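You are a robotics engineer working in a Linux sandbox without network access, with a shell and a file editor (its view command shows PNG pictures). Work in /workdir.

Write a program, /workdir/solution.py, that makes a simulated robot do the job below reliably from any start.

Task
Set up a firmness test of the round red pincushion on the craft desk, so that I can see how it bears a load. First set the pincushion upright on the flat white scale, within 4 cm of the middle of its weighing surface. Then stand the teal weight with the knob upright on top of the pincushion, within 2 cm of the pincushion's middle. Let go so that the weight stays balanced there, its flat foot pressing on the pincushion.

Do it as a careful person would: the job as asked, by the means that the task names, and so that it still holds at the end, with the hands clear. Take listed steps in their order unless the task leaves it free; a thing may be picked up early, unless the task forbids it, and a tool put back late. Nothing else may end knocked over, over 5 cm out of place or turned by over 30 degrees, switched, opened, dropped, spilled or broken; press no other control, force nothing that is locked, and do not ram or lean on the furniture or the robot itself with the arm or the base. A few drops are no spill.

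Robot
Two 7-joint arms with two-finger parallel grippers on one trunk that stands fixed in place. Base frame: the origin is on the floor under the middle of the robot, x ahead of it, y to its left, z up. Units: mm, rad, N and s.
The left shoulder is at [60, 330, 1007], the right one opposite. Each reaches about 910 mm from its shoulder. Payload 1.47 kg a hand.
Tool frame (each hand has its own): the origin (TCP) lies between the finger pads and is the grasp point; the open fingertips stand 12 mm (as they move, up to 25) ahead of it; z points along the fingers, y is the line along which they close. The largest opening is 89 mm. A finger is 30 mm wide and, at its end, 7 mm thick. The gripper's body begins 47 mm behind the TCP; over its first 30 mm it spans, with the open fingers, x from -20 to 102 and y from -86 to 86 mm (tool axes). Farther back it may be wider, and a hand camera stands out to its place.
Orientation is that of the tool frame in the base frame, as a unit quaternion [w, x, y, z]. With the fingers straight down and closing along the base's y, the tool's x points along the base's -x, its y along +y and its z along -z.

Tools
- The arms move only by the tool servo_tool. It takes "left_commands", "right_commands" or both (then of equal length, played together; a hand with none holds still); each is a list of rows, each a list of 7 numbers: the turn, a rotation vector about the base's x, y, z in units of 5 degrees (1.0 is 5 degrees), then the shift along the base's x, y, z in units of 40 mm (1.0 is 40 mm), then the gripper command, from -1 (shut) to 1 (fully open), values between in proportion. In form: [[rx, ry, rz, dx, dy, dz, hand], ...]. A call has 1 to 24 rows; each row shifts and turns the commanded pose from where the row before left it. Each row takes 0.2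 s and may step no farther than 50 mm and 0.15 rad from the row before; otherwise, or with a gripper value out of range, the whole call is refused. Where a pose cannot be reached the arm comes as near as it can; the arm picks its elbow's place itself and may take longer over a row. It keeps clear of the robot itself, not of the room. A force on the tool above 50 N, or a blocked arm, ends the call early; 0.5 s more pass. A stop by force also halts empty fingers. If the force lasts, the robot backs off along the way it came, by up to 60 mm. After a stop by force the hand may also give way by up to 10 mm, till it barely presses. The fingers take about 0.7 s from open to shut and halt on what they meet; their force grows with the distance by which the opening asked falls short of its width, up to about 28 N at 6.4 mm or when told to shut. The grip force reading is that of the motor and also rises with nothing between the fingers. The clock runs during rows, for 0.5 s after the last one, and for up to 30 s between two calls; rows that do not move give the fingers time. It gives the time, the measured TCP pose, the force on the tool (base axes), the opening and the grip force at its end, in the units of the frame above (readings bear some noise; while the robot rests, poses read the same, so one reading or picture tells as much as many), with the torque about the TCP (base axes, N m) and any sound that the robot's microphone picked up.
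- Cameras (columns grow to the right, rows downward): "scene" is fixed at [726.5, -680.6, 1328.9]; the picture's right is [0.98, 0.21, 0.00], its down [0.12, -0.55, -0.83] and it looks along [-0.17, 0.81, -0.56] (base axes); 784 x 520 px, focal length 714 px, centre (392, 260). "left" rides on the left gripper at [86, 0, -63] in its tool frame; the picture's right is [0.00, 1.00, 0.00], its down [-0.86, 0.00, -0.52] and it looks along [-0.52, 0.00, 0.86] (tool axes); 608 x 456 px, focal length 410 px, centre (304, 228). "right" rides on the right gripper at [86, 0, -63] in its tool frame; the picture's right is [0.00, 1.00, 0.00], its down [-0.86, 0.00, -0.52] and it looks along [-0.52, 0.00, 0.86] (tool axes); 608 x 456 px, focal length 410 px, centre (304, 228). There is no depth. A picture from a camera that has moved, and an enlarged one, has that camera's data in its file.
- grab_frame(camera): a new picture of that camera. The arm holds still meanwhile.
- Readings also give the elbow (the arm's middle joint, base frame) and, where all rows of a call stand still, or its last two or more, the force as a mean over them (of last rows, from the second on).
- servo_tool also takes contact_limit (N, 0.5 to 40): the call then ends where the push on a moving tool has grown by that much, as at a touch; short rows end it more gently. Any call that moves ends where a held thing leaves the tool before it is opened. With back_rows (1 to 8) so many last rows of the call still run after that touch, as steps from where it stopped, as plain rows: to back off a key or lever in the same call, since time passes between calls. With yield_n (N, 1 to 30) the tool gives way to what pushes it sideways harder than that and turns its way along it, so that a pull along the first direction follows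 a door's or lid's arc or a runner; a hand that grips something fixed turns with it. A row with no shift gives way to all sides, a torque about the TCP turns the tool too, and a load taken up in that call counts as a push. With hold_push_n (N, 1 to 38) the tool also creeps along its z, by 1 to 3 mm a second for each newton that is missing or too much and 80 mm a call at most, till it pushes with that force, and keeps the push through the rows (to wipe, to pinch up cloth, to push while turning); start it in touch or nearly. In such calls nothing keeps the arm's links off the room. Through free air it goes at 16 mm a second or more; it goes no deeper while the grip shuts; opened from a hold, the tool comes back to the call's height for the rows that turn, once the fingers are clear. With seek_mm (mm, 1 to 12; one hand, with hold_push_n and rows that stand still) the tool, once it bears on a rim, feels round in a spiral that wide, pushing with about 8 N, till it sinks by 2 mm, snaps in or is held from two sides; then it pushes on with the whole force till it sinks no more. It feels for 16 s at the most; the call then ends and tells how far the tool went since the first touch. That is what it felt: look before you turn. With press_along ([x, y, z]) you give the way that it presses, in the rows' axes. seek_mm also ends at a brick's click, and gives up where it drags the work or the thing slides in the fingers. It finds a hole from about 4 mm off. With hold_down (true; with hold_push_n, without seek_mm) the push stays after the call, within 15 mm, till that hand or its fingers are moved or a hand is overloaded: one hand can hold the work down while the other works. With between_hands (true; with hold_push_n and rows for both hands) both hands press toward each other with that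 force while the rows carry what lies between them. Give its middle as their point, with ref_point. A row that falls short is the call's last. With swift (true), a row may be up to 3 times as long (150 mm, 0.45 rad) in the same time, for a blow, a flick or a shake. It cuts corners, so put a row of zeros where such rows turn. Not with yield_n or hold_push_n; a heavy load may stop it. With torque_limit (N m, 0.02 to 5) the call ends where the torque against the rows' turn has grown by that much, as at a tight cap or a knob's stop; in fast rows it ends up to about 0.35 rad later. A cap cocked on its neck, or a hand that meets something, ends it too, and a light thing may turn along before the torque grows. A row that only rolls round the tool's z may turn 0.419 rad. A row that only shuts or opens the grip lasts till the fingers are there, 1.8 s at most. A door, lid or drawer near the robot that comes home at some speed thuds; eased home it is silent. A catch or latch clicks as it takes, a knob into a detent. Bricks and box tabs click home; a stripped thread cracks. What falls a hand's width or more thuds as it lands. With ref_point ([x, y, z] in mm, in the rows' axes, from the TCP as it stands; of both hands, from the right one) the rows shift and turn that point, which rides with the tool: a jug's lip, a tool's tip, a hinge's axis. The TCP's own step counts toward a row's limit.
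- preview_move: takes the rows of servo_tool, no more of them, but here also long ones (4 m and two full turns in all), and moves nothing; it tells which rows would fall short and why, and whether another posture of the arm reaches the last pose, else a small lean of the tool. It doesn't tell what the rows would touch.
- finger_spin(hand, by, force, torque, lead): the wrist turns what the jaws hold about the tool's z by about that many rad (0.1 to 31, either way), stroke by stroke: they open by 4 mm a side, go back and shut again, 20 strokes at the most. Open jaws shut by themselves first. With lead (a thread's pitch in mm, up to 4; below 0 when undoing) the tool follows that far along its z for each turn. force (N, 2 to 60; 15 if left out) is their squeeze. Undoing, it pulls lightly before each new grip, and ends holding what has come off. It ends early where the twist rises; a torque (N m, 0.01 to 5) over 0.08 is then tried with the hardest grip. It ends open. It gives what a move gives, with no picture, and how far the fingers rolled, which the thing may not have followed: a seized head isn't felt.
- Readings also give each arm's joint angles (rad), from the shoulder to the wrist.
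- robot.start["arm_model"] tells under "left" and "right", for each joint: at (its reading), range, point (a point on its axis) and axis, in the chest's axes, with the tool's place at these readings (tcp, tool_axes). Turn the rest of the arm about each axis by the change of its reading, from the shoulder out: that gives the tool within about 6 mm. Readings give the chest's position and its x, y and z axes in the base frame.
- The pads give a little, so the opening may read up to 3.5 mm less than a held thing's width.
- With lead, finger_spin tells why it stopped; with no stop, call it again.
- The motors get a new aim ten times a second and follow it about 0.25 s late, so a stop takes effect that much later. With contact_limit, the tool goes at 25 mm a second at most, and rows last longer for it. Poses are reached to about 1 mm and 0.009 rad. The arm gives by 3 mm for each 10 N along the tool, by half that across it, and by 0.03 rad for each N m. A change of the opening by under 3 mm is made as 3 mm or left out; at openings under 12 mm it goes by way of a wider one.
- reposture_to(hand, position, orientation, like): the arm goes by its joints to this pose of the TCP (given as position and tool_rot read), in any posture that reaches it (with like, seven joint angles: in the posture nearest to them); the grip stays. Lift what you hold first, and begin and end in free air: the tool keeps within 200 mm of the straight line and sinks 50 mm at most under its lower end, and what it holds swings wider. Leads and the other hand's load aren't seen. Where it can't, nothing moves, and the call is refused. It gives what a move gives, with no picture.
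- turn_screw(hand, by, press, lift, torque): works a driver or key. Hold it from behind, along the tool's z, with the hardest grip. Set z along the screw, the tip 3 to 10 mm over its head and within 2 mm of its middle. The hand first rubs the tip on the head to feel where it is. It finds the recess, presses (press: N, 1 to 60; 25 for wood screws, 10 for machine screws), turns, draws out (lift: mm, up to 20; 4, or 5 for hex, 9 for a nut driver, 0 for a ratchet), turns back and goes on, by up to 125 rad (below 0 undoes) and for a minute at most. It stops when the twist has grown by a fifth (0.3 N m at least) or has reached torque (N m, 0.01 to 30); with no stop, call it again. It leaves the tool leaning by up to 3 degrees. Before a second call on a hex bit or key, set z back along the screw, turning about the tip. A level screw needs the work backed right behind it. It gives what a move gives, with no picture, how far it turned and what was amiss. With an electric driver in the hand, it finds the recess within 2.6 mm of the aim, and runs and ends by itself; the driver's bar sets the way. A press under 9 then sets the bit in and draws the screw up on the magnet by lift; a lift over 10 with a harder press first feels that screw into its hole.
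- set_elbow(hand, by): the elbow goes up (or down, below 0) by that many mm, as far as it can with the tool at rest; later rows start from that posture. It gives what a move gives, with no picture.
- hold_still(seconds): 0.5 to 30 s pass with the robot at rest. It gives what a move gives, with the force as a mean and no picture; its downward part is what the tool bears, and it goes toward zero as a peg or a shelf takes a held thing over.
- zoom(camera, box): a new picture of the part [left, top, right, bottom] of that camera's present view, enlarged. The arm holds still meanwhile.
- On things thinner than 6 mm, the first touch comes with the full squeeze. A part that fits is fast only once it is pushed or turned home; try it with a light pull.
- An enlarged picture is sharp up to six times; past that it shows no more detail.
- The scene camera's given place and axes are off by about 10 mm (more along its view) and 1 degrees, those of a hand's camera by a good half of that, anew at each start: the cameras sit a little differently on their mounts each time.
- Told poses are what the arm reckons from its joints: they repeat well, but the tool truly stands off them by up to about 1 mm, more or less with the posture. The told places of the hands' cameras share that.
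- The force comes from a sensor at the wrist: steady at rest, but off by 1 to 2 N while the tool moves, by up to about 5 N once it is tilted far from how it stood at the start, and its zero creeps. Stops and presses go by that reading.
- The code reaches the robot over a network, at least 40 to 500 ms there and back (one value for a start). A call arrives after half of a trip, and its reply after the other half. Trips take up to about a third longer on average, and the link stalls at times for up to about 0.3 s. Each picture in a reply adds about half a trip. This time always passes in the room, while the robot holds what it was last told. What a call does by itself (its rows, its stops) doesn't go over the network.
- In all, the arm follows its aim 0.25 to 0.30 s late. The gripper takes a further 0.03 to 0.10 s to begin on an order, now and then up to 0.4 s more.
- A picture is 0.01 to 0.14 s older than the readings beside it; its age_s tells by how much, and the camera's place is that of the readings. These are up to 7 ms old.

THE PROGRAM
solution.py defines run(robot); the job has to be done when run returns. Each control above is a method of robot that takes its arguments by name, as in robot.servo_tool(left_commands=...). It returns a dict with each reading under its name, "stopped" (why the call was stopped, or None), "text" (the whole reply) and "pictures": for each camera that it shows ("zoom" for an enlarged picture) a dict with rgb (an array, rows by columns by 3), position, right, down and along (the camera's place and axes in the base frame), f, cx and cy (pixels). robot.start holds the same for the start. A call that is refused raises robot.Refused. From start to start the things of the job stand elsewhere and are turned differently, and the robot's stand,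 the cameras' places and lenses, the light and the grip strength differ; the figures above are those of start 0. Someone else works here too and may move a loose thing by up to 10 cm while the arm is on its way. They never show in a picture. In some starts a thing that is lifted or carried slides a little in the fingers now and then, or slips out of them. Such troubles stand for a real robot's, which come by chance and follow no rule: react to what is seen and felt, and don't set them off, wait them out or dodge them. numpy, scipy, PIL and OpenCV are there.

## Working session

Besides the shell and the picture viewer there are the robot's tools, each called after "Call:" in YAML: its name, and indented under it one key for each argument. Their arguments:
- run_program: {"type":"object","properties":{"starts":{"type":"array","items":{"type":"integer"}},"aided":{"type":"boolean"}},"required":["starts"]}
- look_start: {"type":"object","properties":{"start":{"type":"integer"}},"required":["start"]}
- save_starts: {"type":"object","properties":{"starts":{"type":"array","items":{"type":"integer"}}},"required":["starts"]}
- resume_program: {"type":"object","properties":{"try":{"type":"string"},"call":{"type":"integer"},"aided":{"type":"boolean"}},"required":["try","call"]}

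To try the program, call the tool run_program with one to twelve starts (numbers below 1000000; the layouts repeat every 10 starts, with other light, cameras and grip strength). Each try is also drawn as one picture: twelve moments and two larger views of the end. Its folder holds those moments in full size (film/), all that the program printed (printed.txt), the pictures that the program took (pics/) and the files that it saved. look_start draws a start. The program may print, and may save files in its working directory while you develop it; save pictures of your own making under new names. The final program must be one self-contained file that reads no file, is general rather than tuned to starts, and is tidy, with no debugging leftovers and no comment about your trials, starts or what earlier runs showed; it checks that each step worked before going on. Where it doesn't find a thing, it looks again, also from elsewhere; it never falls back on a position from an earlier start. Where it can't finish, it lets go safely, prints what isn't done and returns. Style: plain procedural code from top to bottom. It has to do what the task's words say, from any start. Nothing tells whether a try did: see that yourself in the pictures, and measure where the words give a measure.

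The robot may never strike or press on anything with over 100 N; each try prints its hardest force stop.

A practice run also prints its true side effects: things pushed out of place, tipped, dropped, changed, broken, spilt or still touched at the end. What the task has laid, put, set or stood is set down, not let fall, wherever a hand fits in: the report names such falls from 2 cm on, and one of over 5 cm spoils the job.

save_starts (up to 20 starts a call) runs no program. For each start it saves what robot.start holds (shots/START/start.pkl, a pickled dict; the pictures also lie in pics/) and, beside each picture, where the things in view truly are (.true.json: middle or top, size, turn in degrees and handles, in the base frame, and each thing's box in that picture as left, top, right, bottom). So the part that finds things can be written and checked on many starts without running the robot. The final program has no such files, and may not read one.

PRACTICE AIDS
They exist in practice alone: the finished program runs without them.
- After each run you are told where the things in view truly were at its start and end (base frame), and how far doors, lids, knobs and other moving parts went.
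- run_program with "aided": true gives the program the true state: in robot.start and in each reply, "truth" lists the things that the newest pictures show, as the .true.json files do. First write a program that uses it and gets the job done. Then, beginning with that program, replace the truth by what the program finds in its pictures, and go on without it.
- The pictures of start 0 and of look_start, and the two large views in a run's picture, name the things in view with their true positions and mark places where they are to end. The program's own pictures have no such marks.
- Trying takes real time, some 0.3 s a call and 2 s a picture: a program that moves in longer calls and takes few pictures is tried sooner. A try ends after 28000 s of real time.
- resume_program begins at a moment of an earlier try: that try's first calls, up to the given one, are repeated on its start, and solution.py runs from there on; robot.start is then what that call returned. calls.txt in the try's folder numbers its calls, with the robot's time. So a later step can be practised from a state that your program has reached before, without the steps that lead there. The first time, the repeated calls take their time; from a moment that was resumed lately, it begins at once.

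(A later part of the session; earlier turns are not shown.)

View /workdir/my/z.png

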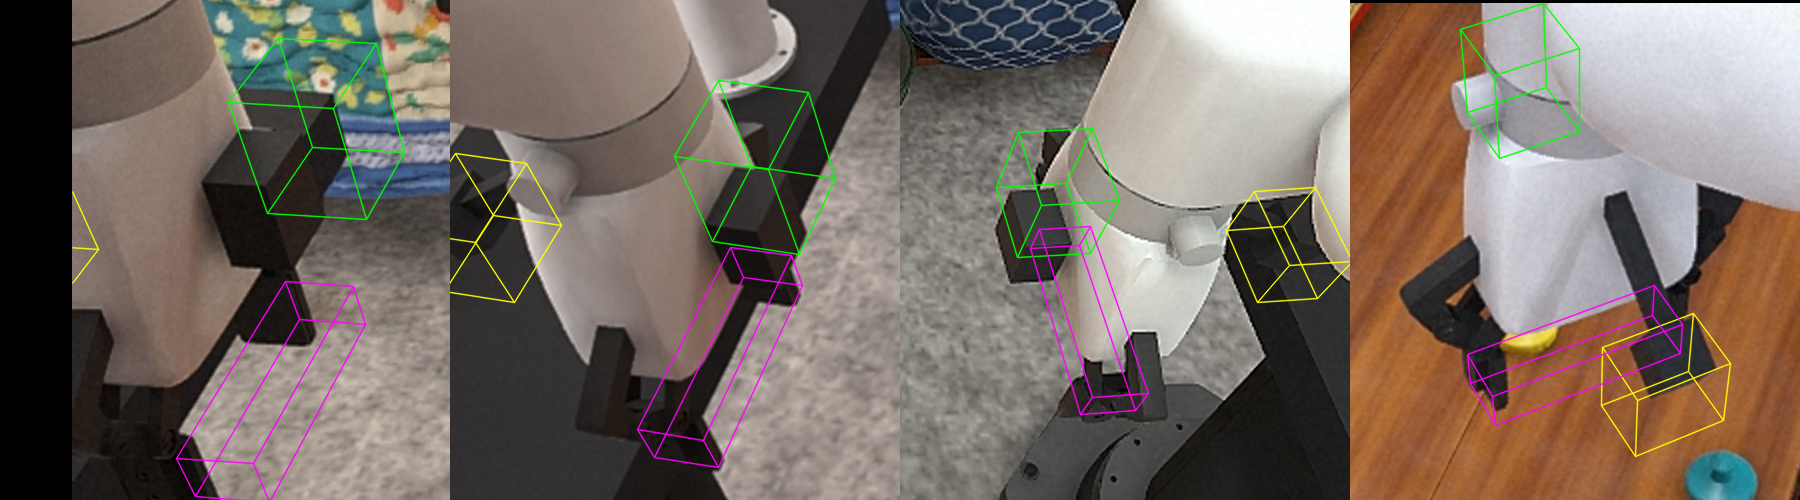

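```bash
cd /workdir; ls; ls my runs shots; echo; cat my/aided1.py; echo ------; cat my/log_wrap.py; echo ------; cat my/data.py; echo -----; cat my/mont.py
```

```text
my
pics
runs
shots
solution.py
start0
my:
aided1.py
cal.pkl
cal.py
cal2.py
cal3.py
data.py
lib0.py
log_wrap.py
m_left_0.png
m_left_10.png
m_right_0.png
m_right_10.png
m_scene_0.png
m_scene_10.png
mont.py
t1.py
t2.py
t3.py
t4.py
z.png

runs:
002_start0
003_start0
004_start1
005_start1
005_start10
005_start2
005_start3
005_start4
005_start5
005_start6
005_start7
005_start8
005_start9

shots:
0
1
10
11
12
13
14
15
16
17
18
19
2
3
4
5
6
7
8
9

import numpy as np
from scipy.spatial.transform import Rotation as Rot
UP=np.array([0,0,1.])
SH={'left':np.array([60,330,1007.]),'right':np.array([60,-330,1007.])}
S={}
def R_of(q): return Rot.from_quat([q[1],q[2],q[3],q[0]]).as_matrix()
def frame(yaw,tilt):
    o=np.array([np.cos(yaw),np.sin(yaw),0]);t=np.radians(tilt)
    z=o*np.sin(t)-UP*np.cos(t); x=o*np.cos(t)+UP*np.sin(t)
    return np.column_stack([x,np.cross(z,x),z])
def F(h,p,tilt):
    d=p-SH[h]; return frame(np.arctan2(d[1],d[0]),tilt)
def pose(h): return np.array(S['st'][h+'_position']),R_of(S['st'][h+'_tool_rot'])
def go(h,p,R,w,step=40,**kw):
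    p0,R0=pose(h); d=p-p0; rv=Rot.from_matrix(R@R0.T).as_rotvec()
    n=int(max(1,np.ceil(np.linalg.norm(d)/step),np.ceil(np.linalg.norm(rv)/.14)))
    rows=[[float(v) for v in list(rv/n/np.radians(5))+list(d/n/40)+[np.clip(w/44.5-1,-1,1)]]]*n
    for i in range(0,n,24):
        st=S['st']=S['r'].servo_tool(**{h+'_commands':rows[i:i+24]},**kw)
        if st['stopped']: break
    p1,R1=pose(h)
    print('go',h,np.round(p),'err',np.round(p1-p,1),round(Rot.from_matrix(R@R1.T).magnitude(),3),'w',st[h+'_width'],st[h+'_grip_force'],'F',st[h+'_wrist_force'],'t',st['time_s'],st['stopped'])
    return st['stopped']
def upd(T):
    for t in T:
        if t['name']=='pincushion': S['c']=np.array(t['centre'])-24*UP; S['ct']=t['tilt']
        if t['name']=='pattern weight' and t['yaw']!=0: S['w']=np.array(t['centre'])-19*UP; S['wt']=t['tilt']
        if t['name']=='yarn scale pan': S['pan']=np.array(t['top'])
def look(h,tag):
    r=S['r'].grab_frame(camera=h); upd(r['truth']); print('  look',tag,'c',S['c'],S['ct'],'w',S['w'],S['wt'],'pan',S['pan'])
def spare(h,p,R):
    d=p-247*R[:,2]-SH[h]; a=d@R[:,2]
    return 649-np.hypot(a,np.linalg.norm(d-a*R[:,2])-76)
def gp(k,foot,R):
    ahead,low=(18,5) if k=='c' else (25,19)
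    if k=='c': return foot+UP*(low-ahead*R[2,2]+15*R[2,0])
    return foot+UP*low-ahead*R[:,2]+15*R[:,0]
def plan(k,a,b,ms=(25,12)):
    for m in ms:
      for tilt in range(25,51,5):
        ok=[(min(spare(h,gp(k,p,F(h,p,tilt))+UP*z,F(h,p,tilt)) for p in (a,b) for z in (0,50)),h) for h in SH]
        if max(ok)[0]>m: return max(ok)[1],tilt
def park(h):
    s=1 if h=='left' else -1
    P=np.array([360,s*250,1085.])
    if np.linalg.norm(pose(h)[0]-P)<5: return
    if pose(h)[1][0,0]<-.5: go(h,(P+pose(h)[0])/2,frame(-s*np.pi/2,0),89)
    else: go(h,pose(h)[0]*[1,1,0]+UP*max(950,pose(h)[0][2]),pose(h)[1],89)
    go(h,P,frame(0,0),89)
def transfer(k):
    goal=lambda: S['pan'] if k=='c' else S['c']+48*UP
    b=goal(); pl=plan(k,S[k],b); relay=pl is None
    if relay:
        b=np.array([740,0,760.]) if k=='c' else np.array([660,-60,760.]); pl=plan(k,S[k],b,(25,12,3))
    h,tilt=pl; print('TRANSFER',k,pl,relay)
    park('left' if h=='right' else 'right')
    a=S[k].copy(); R=F(h,a,tilt); g=gp(k,a,R); wo=89 if k=='c' else 50
    for back in (150,55,0):
        go(h,g-R[:,2]*back,R,89 if back>100 else wo,step=40 if back>100 else 20); look(h,str(back))
        if np.linalg.norm(S[k]-a)>3: print('MOVED'); go(h,g-R[:,2]*150,R,wo); return
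    wc=58 if k=='c' else 0
    go(h,g,R,wc); go(h,g,R,wc); look(h,'shut')
    up=max(a[2],760+48,0)
    if go(h,g+UP*(max(up,b[2]+25)-a[2]),R,wc,step=15): look(h,'lost'); go(h,g-R[:,2]*150,R,89); look(h,'lost'); return
    look(h,'lift')
    R2=F(h,b,tilt); g2=gp(k,b,R2)
    if go(h,g2+UP*25-R2[:,0]*[1,1,0]*45,R2,wc,step=20): look(h,'lost'); go(h,pose(h)[0]-R[:,2]*150,R,89); look(h,'lost'); return
    look(h,'near')
    if not relay: b=goal(); g2=gp(k,b,R2)
    off=(S[k]+gp(k,b,R2)-b-pose(h)[0]); print('  offset in hand',np.round(off,1))
    g2=g2-off
    go(h,g2+UP*12,R2,wc,step=15); look(h,'over')
    go(h,g2-UP*12,R2,wc,step=3,contact_limit=3); look(h,'down'); print('  touch at',np.round(pose(h)[0]-g2,1))
    p=pose(h)[0]; go(h,p,R2,wo); 
    go(h,p-R2[:,2]*60,R2,wo,step=15); look(h,'back')
    go(h,p-R2[:,2]*150,R2,89); look(h,'back2')
def run(robot):
    S['r']=robot;S['st']=robot.start; upd(robot.start['truth'])
    for h in SH: park(h); look(h,'park')
    for i in range(8):
        if np.linalg.norm(S['c']-S['pan'])>20: transfer('c')
        elif np.linalg.norm(S['w']-S['c']-48*UP)>12: transfer('w')
        else: print('DONE'); break
    for h in SH: park(h)
    look('scene','end')
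------


import pickle as _pk
_run = run
class _Log:
    def __init__(s, r): s.r = r; s.start = r.start; s.Refused = r.Refused; s.log = [('start', {}, r.start)]
    def __getattr__(s, n):
        def f(**k):
            o = getattr(s.r, n)(**k); s.log.append((n, k, o)); return o
        return f
def run(robot):
    L = _Log(robot)
    try: _run(L)
    finally: _pk.dump(L.log, open('log.pkl', 'wb'))
------
import pickle,glob,numpy as np
from scipy.spatial.transform import Rotation as Rot
def R_of(q): return Rot.from_quat([q[1],q[2],q[3],q[0]]).as_matrix()
def views(path):
    L=pickle.load(open(path,'rb')); st=None
    for i,(n,k,o) in enumerate(L):
        if 'left_position' in o: st=o
        for cam,p in o.get('pictures',{}).items():
            yield dict(i=i,cam=cam,pic=p,st=st,truth=o.get('truth'),n=n)
def starts():
    import json,os
    for d in sorted(glob.glob('shots/*'),key=lambda s:int(s.split('/')[1])):
        s=pickle.load(open(d+'/start.pkl','rb'))
        for cam,p in s['pictures'].items():
            yield dict(i=int(d.split('/')[1]),cam=cam,pic=p,st=s,truth=json.load(open(f'{d}/pics/000_{cam}.true.json'))['things'])
-----
import sys,glob,cv2,numpy as np
def mont(files,out,cols=4,w=456):
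    ims=[]
    for f in files:
        im=cv2.imread(f) if isinstance(f,str) else f
        h=int(w*.75); s=min(w/im.shape[1],h/im.shape[0])
        im=cv2.resize(im,None,fx=s,fy=s,interpolation=cv2.INTER_AREA)
        o=np.zeros((h,w,3),np.uint8); o[:min(h,im.shape[0]),:min(w,im.shape[1])]=im[:h,:w]
        if isinstance(f,str): cv2.putText(o,f.split('/')[-1][:-4],(5,20),0,.6,(0,255,255),2)
        ims.append(o)
    while len(ims)%cols: ims.append(ims[0]*0)
    cv2.imwrite(out,np.vstack([np.hstack(ims[i:i+cols]) for i in range(0,len(ims),cols)]))
if __name__=='__main__':
    fs=[]
    for a in sys.argv[1:]: fs+=sorted(glob.glob(a))
    mont(fs,'my/z.png',cols=5 if len(fs)>12 else 4,w=360 if len(fs)>12 else 456)
```

```bash
cd /workdir; cat my/cal.py; echo ------; cat my/cal3.py; echo -----; cat my/lib0.py; echo ----; cat shots/0/pics/*scene.true.json | head -120
```

```text
import sys; sys.path.insert(0,'my')
import cv2,numpy as np,pickle
from scipy.optimize import least_squares
from scipy import ndimage
from data import *
def proj(v,P):
    d=P-v['position']; z=d@v['along']
    return np.stack([v['cx']+v['f']*(d@v['right'])/z,v['cy']+v['f']*(d@v['down'])/z],-1)
A=np.linspace(0,2*np.pi,32,endpoint=False)
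def rings(prof): return np.vstack([np.stack([r*np.cos(A),r*np.sin(A),0*A+z],1) for r,z in prof])
def sd(px,P):
    H=P[cv2.convexHull(P.astype(np.float32),returnPoints=False)[:,0]]
    e=np.roll(H,-1,0)-H; n=np.stack([e[:,1],-e[:,0]],1)/np.maximum(np.hypot(*e.T),1e-9)[:,None]
    return (px@n.T-(H*n).sum(1)).max(1)
def masks(rgb):
    h,s,v=cv2.split(cv2.cvtColor(cv2.GaussianBlur(rgb,(0,0),1).astype(np.float32)/255,cv2.COLOR_RGB2HSV))
    k=np.ones((3,3),np.uint8)
    m=dict(red=((h>340)|(h<11))&(s>.3)&(v>.1),teal=(h>160)&(h<210)&(s>.25)&(v>.08),green=(h>85)&(h<150)&(s>.2)&(v>.1),wood=(h>12)&(h<38)&(s>.3)&(v>.2))
    m={a:cv2.morphologyEx(b.astype(np.uint8),cv2.MORPH_OPEN,k) for a,b in m.items()}
    wv=np.median(v[m['wood']>0]) if m['wood'].any() else .5
    m['dark']=cv2.morphologyEx((v<.55*wv).astype(np.uint8),cv2.MORPH_OPEN,k)
    return m
def contour(m,n=60):
    cs=cv2.findContours(m,cv2.RETR_EXTERNAL,cv2.CHAIN_APPROX_NONE)[0]
    if not cs: return None
    c=max(cs,key=cv2.contourArea)[:,0]
    if len(c)<100 or c.min()<3 or c[:,0].max()>604 or c[:,1].max()>452: return None
    return c
if __name__=='__main__':
  D={}
  for s in (1,2,3,5,6,7,8,9,10):
    for v in views(f'runs/005_start{s}/log.pkl'):
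        if v['cam']=='scene' or v['st'][v['cam']+'_width']<45: continue
        h=v['cam']; m=masks(v['pic']['rgb']); T={}
        for t in v['truth']:
            if t['name']=='pincushion': T['red']=np.array(t['centre'])-[0,0,24]
            if t['name']=='pattern weight' and 'teal' not in T: T['teal']=np.array(t['centre'])-[0,0,19]
        if s==1: T.pop('teal',None)
        if 55<v['st'][h+'_width']<80: continue
        R=R_of(v['st'][h+'_tool_rot']); p=np.array(v['st'][h+'_position'])
        pic={k:x for k,x in v['pic'].items() if k!='rgb'}
        dd=cv2.dilate(m['dark'],np.ones((5,5),np.uint8)); dd[:290]=0
        obs=[]
        for k in T:
            c=contour(m[k])
            if c is None or dd[c[:,1],c[:,0]].mean()>.1: continue
            if np.linalg.norm(c.mean(0)-proj(pic,T[k]+[0,0,15]))>40: continue
            if k=='red' and T.get('teal',[0,0,0])[2]>800: continue
            if k=='red' and s==1 and v['i']>66: continue
            obs.append((k,T[k],c[np.linspace(0,len(c)-1,50).astype(int)].astype(float)))
            if k=='red':
                g=contour(m['green']*cv2.fillPoly(0*m['red'],[c],1))
                if g is not None: obs.append(('green',T[k],g[np.linspace(0,len(g)-1,20).astype(int)].astype(float)))
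        fing=None
        if v['st'][h+'_width']>88:
            cs=cv2.findContours(m['dark'],cv2.RETR_LIST,cv2.CHAIN_APPROX_NONE)[0]
            c=np.vstack(cs)[:,0]; w=cv2.dilate(m['wood']&(1-m['dark']),np.ones((5,5),np.uint8))
            fing=c[(w[c[:,1],c[:,0]]>0)&(c[:,1]>280)&(c[:,1]<452)]
        D.setdefault((s,h),[]).append(dict(pic=pic,R=R,p=p,obs=obs,fing=fing))
  D={k:v for k,v in D.items() if sum(len(x['obs']) for x in v)>=6}
  keys=list(D); print([(k,sum(len(x['obs']) for x in D[k])) for k in keys])
  def cam(x,e):
      Q=Rot.from_rotvec(x['R']@e[3:]/100).as_matrix(); p=x['pic']
      return dict(p,position=p['position']+x['R']@e[:3],right=Q@p['right'],down=Q@p['down'],along=Q@p['along'])
  def models(s):
      return dict(red=[rings([(s[0],0),(s[1],s[2]),(s[1],s[3]),(s[4],s[5])])],green=[rings([(s[6],s[7])])],
         teal=[rings([(s[8]-1.5,0),(s[8],2),(s[8],s[9]),(s[8]-3,s[9]+2.5),(8,15)]),rings([(7.5,14),(6,30)]),rings([(6,28),(s[10],s[11]),(4,38)])])
  s0=np.array([24,39,15,33,24,48,13,49,26,9,9.5,32])
  def res(q):
      M=models(q[:12]); out=[(q[:12]-s0)/3]
      for i,k in enumerate(keys):
          e=q[12+6*i:18+6*i]; out.append(e/[4,4,4,.5,.5,.5])
          for x in D[k]:
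              c=cam(x,e)
              for kind,foot,px in x['obs']:
                  out.append(np.min([sd(px,proj(c,foot+P)) for P in M[kind]],0)*(.4 if kind!='teal' else .6))
      return np.concatenate(out)
  r=least_squares(res,np.r_[s0,np.zeros(6*len(keys))],loss='soft_l1',max_nfev=25,diff_step=None)
  np.set_printoptions(precision=2,suppress=True,linewidth=150)
  print(r.x[:12],np.sqrt(np.mean(r.fun**2))); E=r.x[12:].reshape(-1,6); print(E)
  pickle.dump((D,keys,E),open('my/cal.pkl','wb'))
------
import sys; sys.path.insert(0,'my')
from cal import *
D,keys,E=pickle.load(open('my/cal.pkl','rb'))
np.set_printoptions(precision=2,suppress=True,linewidth=150)
E=np.array([e for k,e in zip(keys,E) if k!=(1,'left')]); keys=[k for k in keys if k!=(1,'left')]
for k in keys[:4]: print(k,np.ptp([x['R'].T@(x['pic']['position']-x['p']) for x in D[k]],axis=0))
def cam(x,e):
    Q=Rot.from_rotvec(x['R']@e[3:]/100).as_matrix(); p=x['pic']
    return dict(p,position=p['position']+x['R']@e[:3],right=Q@p['right'],down=Q@p['down'],along=Q@p['along'])
def models(s):
    return dict(red=[rings([(24,0),(s[0],s[1]),(s[0],s[2]),(24,48)])],green=[rings([(s[3],s[4])])],
       teal=[rings([(s[5]-1.5,0),(s[5],2),(s[5],s[6]),(s[5]-3,s[6]+2.5),(8,15)]),rings([(7.5,14),(6,30)]),rings([(6,28),(s[7],s[8]),(4,38)])])
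def finger(f,s):
    a,tip,t,c,y0=f
    return np.array([[sx*x,s*y,z] for sx in (-1,1) for y in (y0,y0+t) for x,z in ((a-c,tip),(a,tip-c),(a,-30))])
s0=np.array([38.3,16,33,12.7,48,25.1,8,9,31, 15.5,13,7,1,44.45])
FP={}
for k,e in zip(keys,E):
    x=max([x for x in D[k] if x['fing'] is not None],key=lambda x:len(x['fing'])); c=cam(x,e); px=x['fing'].astype(float)
    d=np.min([sd(px,proj(c,x['p']+finger(s0[9:],s)@x['R'].T)) for s in (-1,1)],0)
    side=np.abs(px[:,0]-proj(c,x['p'])[0])<np.abs(proj(c,x['p']+x['R']@[15,51.5,0])[0]-proj(c,x['p'])[0])
    FP[k]=(x,px[(np.abs(d)<8)&side][::4])
def fres(k,e,f):
    x,px=FP[k]; c=cam(x,e)
    return np.min([sd(px,proj(c,x['p']+finger(f,s)@x['R'].T)) for s in (-1,1)],0)
n=len(s0)
def res(q):
    M=models(q); out=[(q[:n]-s0)/np.r_[[3]*(n-1),.3]]
    for i,k in enumerate(keys):
        e=q[n+6*i:n+6+6*i]; out.append(e/[4,4,4,.5,.5,.5]); out.append(fres(k,e,q[9:n]))
        for x in D[k]:
            c=cam(x,e)
            for kind,foot,px in x['obs']:
                out.append(np.min([sd(px,proj(c,foot+P)) for P in M[kind]],0)*(.25 if kind!='teal' else .4))
    return np.concatenate(out)
r=least_squares(res,np.r_[s0,E.ravel()],loss='soft_l1',max_nfev=25)
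print(r.x[:n]); E=r.x[n:].reshape(-1,6); M=models(r.x)
for k,e in zip(keys,E):
    f=least_squares(lambda e:np.r_[fres(k,e,r.x[9:n]),e/[4,4,4,.5,.5,.5]*3],np.zeros(6),loss='soft_l1')
    err=[]
    for x in D[k]:
        c=cam(x,f.x)
        for kind,foot,px in x['obs']:
            if kind=='green': continue
            g=least_squares(lambda p:np.min([sd(px,proj(c,foot+p+P)) for P in M[kind]],0),np.zeros(3),loss='soft_l1'); err.append(g.x)
    print(k,e,f.x,round(np.std(fres(k,f.x,r.x[9:n])),2),'max',np.abs(err).max(0),'rms',np.sqrt(np.mean(np.square(err),0)))
for k,e in zip(keys,E):
    if k not in [(2,'right'),(7,'right'),(9,'right'),(10,'right'),(5,'left')]: continue
    f=least_squares(lambda e:np.r_[fres(k,e,r.x[9:n]),e/[4,4,4,.5,.5,.5]*3],np.zeros(6),loss='soft_l1')
    out=[]
    for x in D[k]:
        c=cam(x,f.x)
        for kind,foot,px in x['obs']:
            if kind=='green': continue
            g=least_squares(lambda p:np.min([sd(px,proj(c,foot+p+P)) for P in M[kind]],0),np.zeros(3),loss='soft_l1')
            out.append(f"{kind[0]}{np.linalg.norm(foot-c['position']):.0f}{np.round(g.x,1)}")
    print(k,' '.join(out))
-----
import numpy as np, pickle
from scipy.spatial.transform import Rotation as Rot
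SH={'left':np.array([60,330,1007.]),'right':np.array([60,-330,1007.])}
def R_of(q): return Rot.from_quat([q[1],q[2],q[3],q[0]]).as_matrix()
def q_of(R):
    x,y,z,w=Rot.from_matrix(R).as_quat(); return [float(w),float(x),float(y),float(z)]
def frame(yaw,tilt):
    o=np.array([np.cos(yaw),np.sin(yaw),0]);up=np.array([0,0,1.])
    z=o*np.sin(tilt)-up*np.cos(tilt); x=o*np.cos(tilt)+up*np.sin(tilt)
    return np.column_stack([x,np.cross(z,x),z])
def rows_to(p0,R0,p,R,g,step=45,turn=0.14):
    d=np.array(p)-p0; rv=Rot.from_matrix(R@R0.T).as_rotvec()
    n=int(max(1,np.ceil(np.linalg.norm(d)/step),np.ceil(np.linalg.norm(rv)/turn)))
    return [[float(v) for v in list(rv/n/np.radians(5))+list(d/n/40)+[g]]]*n
def go(robot,st,h,p,R,g,step=45,**kw):
    rows=rows_to(np.array(st[h+'_position']),R_of(st[h+'_tool_rot']),p,R,g,step)
    for i in range(0,len(rows),24):
        st=robot.servo_tool(**{h+'_commands':rows[i:i+24]},**kw)
        if st['stopped']: break
    print('go',np.round(p,1),'->',st[h+'_position'],'rot err',np.round(Rot.from_matrix(R@R_of(st[h+'_tool_rot']).T).as_rotvec(),3),'w',st[h+'_width'],'gf',st[h+'_grip_force'],'F',st[h+'_wrist_force'],'t',st['time_s'],st['stopped'],list(st.get('pictures',{})),st[h+'_joint angles'])
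    return st
def thing(st,name):
    T=st['truth']
    if isinstance(T,dict): T=T.get('things',T)
    return [t for t in T if t['name']==name]
----
{"time_s": 0.0, "things": [{"name": "pincushion", "centre": [852.0, -33.0, 784.0], "size": [72.0, 72.0, 48.0], "yaw": -71.0, "tilt": 0, "foot_top_z": [760.0, 808.0], "box": [590, 319, 666, 384]}, {"name": "yarn scale pan", "top": [700.0, 115.0, 778.0], "size": [146.0, 140.0], "yaw": -180.0}, {"name": "pattern weight", "centre": [618.0, -213.0, 779.0], "size": [52.0, 52.0, 38.0], "yaw": 168.0, "tilt": 0, "foot_top_z": [760.0, 798.0], "box": [367, 427, 418, 476]}, {"name": "yarn scale tare button", "centre": [645.0, 219.0, 779.0], "handles": [[645.0, 219.0, 781.0]], "moves": "slides", "axis": [0.0, 0.0, -1.0], "now": -0.0, "shut_open": [0.0, 2.0], "box": [466, 220, 478, 227]}, {"name": "yarn scale", "centre": [700.0, 133.0, 769.0], "size": [170.0, 220.0, 18.0], "yaw": -180.0, "tilt": 0, "foot_top_z": [760.0, 778.0], "box": [432, 216, 568, 320]}]}
```

View /workdir/start0/pics/000_scene.png

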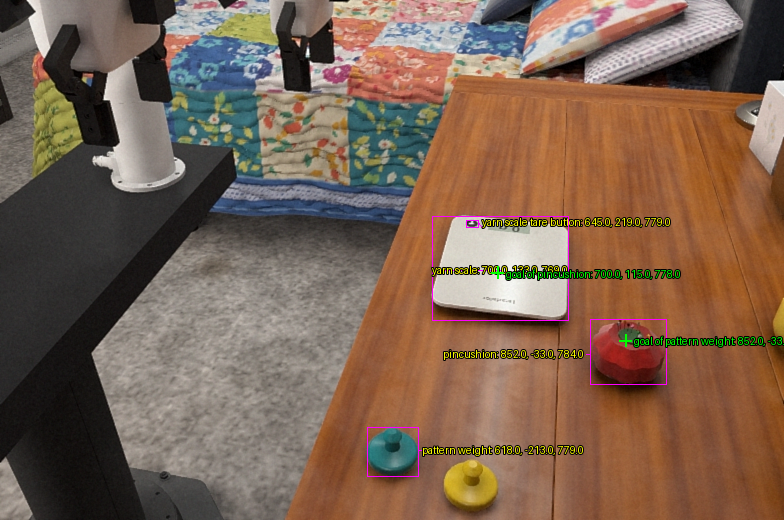

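View /workdir/my/m_scene_0.png

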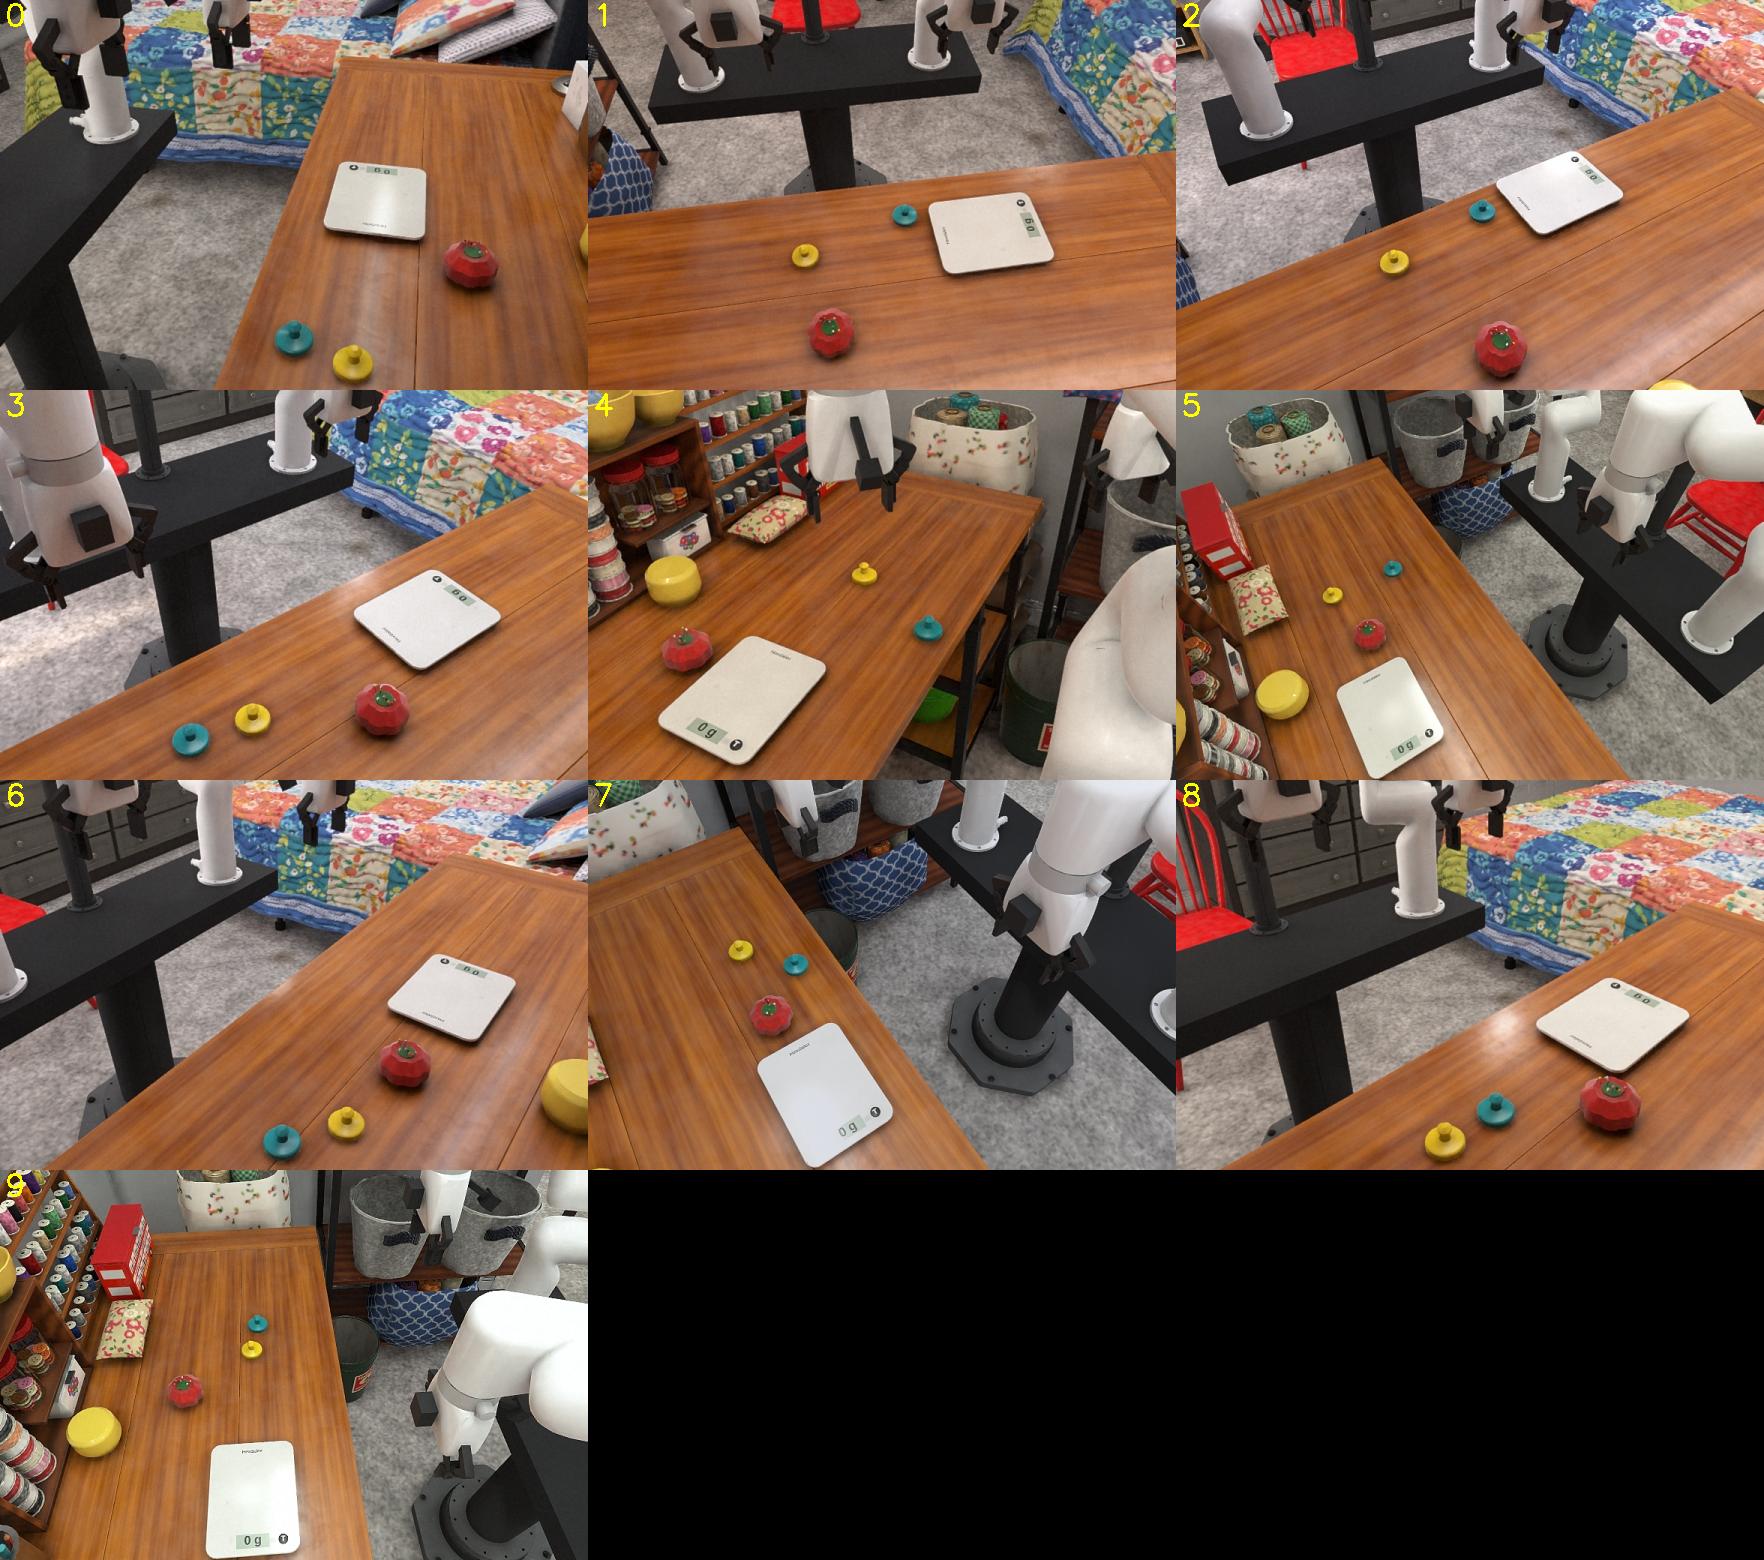

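View /workdir/my/m_scene_10.png

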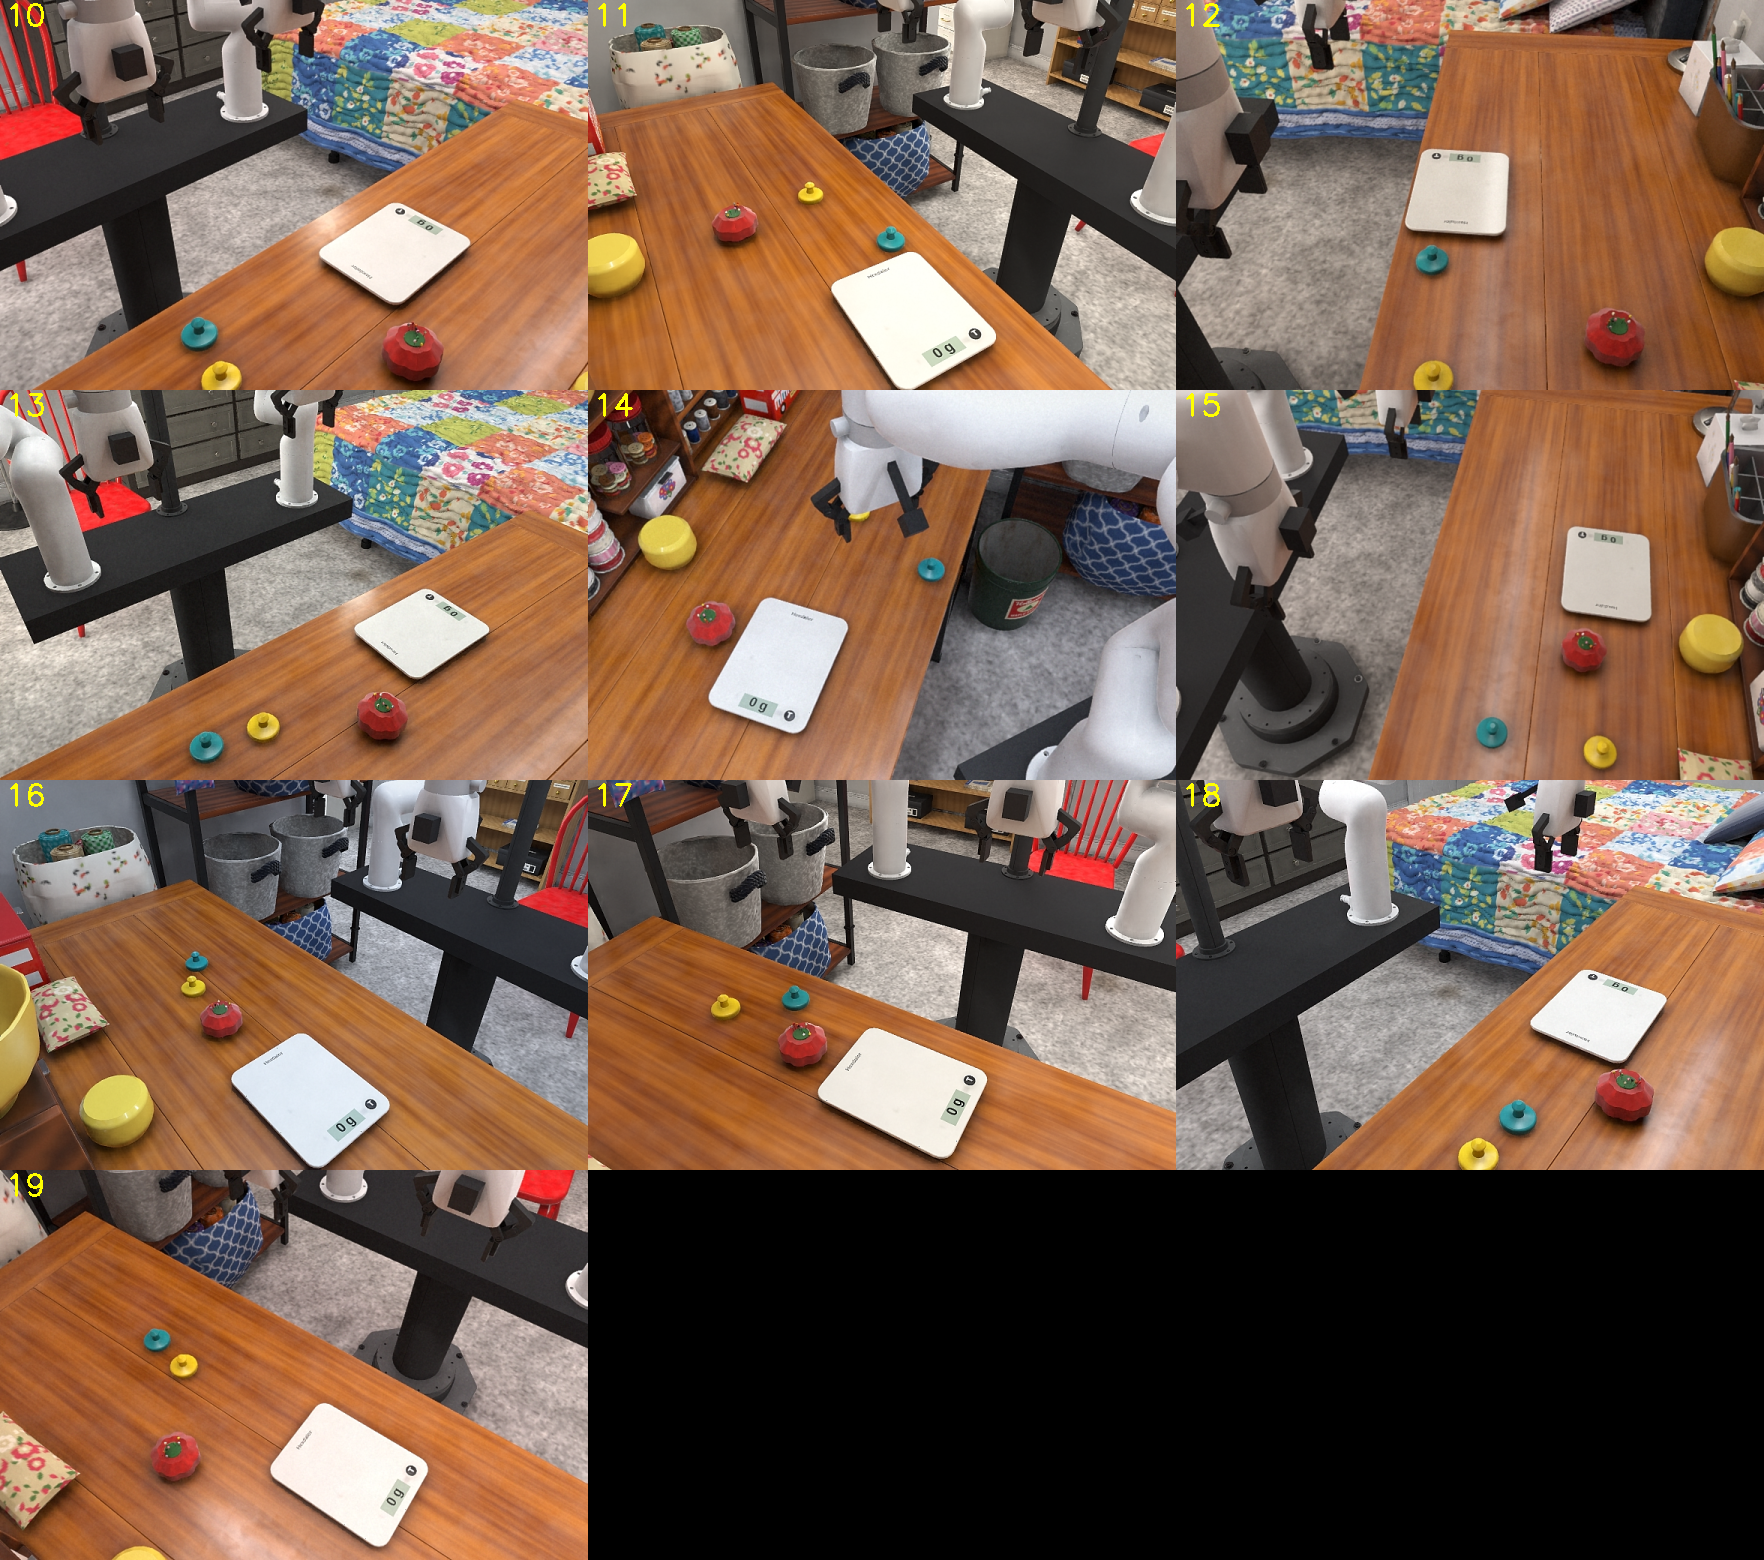

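```bash
cd /workdir; ls runs/005_start7 runs/005_start7/pics; export OMP_NUM_THREADS=1; python my/mont.py 'runs/005_start7/pics/*.png'; python -c "
import pickle
s=pickle.load(open('shots/4/start.pkl','rb'))
for k,v in s.items():
    if k not in('pictures','text'): print(k,v)
"
```

```text
runs/005_start7:
calls.txt
film
film.png
log.pkl
pics
printed.txt
solution.py

runs/005_start7/pics:
000_left.json
000_left.png
000_right.json
000_right.png
000_scene.json
000_scene.png
004_left.json
004_left.png
008_right.json
008_right.png
010_right.json
010_right.png
012_right.json
012_right.png
015_right.json
015_right.png
018_right.json
018_right.png
020_right.json
020_right.png
023_right.json
023_right.png
025_right.json
025_right.png
027_right.json
027_right.png
031_right.json
031_right.png
033_right.json
033_right.png
036_right.json
036_right.png
038_right.json
038_right.png
040_right.json
040_right.png
044_right.json
044_right.png
046_right.json
046_right.png
049_right.json
049_right.png
051_right.json
051_right.png
053_right.json
053_right.png
057_right.json
057_right.png
059_right.json
059_right.png
063_scene.json
063_scene.png
stopped None
time_s 0.0
left_position [438.7, 467.4, 1071.4]
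left_tool_rot [0.0, 0.0, 1.0, 0.0]
left_wrist_force [0.0, 0.0, 0.0]
left_ft_torque [0.0, 0.0, 0.0]
left_width 88.8
left_grip_force 0.1
left_joint angles [-0.904, -0.297, 0.473, 2.009, 0.136, 1.398, 2.67]
left_elbow [53.8, 283.1, 1301.0]
right_position [462.6, 13.5, 997.6]
right_tool_rot [0.0, 0.001, 1.0, 0.0]
right_wrist_force [0.0, 0.0, 0.0]
right_ft_torque [0.0, 0.0, 0.0]
right_width 88.8
right_grip_force 0.0
right_joint angles [0.476, 0.187, 0.251, 1.728, -0.049, 1.232, -2.4]
right_elbow [146.9, -270.0, 1285.1]
chest position [0.0, -0.1, 1007.0]
chest axes [[1.0, -0.0002, 0.0], [0.0002, 1.0, 0.0], [0.0, 0.0, 1.0]]
arm_model {'left': {'at': [-0.90321, -0.29653, 0.47333, 2.00957, 0.13544, 1.39853, 2.67035], 'range': [[-3.05433, 3.05433], [-2.02458, 2.05949], [-3.05433, 3.05433], [-0.05236, 3.15905], [-3.05433, 3.05433], [-1.65806, 3.10669], [-3.05433, 3.05433]], 'point': [[60.0, 330.0, 0.0], [60.0, 330.0, 0.0], [7.0, 262.8, 280.2], [53.5, 283.1, 293.9], [370.6, 432.8, 311.0], [370.6, 432.8, 311.0], [438.4, 467.3, 214.1]], 'axis': [[0.0, 0.0, -1.0], [-0.7853, 0.6191, 0.0], [0.1809, 0.2294, -0.9564], [-0.4291, 0.8934, 0.1332], [-0.878, -0.4471, 0.1708], [-0.4538, 0.8911, 0.0001], [-0.0004, -0.0004, 1.0]], 'slides': [False, False, False, False, False, False, False], 'tcp': [438.5, 467.4, 64.3], 'tool_axes': [[-1.0, 0.0002, -0.0004], [0.0002, 1.0, 0.0004], [0.0004, 0.0004, -1.0]]}, 'right': {'at': [0.477, 0.18745, 0.25203, 1.72857, -0.04887, 1.2322, -2.39948], 'range': [[-3.05433, 3.05433], [-2.02458, 2.05949], [-3.05433, 3.05433], [-0.05236, 3.15905], [-3.05433, 3.05433], [-1.65806, 3.10669], [-3.05433, 3.05433]], 'point': [[60.0, -330.0, 0.0], [60.0, -330.0, 0.0], [108.5, -304.9, 287.9], [146.9, -270.4, 278.4], [406.7, -37.7, 237.5], [406.7, -37.7, 237.5], [462.7, 13.6, 140.4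]], 'axis': [[0.0, 0.0, 1.0], [-0.4591, 0.8884, 0.0], [0.1656, 0.0856, 0.9825], [-0.6623, 0.7478, 0.0465], [0.6957, 0.6367, -0.3326], [-0.6751, 0.7378, 0.0005], [-0.0007, 0.0, -1.0]], 'slides': [False, False, False, False, False, False, False], 'tcp': [462.6, 13.6, -9.4], 'tool_axes': [[-1.0, 0.0011, 0.0007], [0.0011, 1.0, 0.0], [-0.0007, 0.0, -1.0]]}}
```

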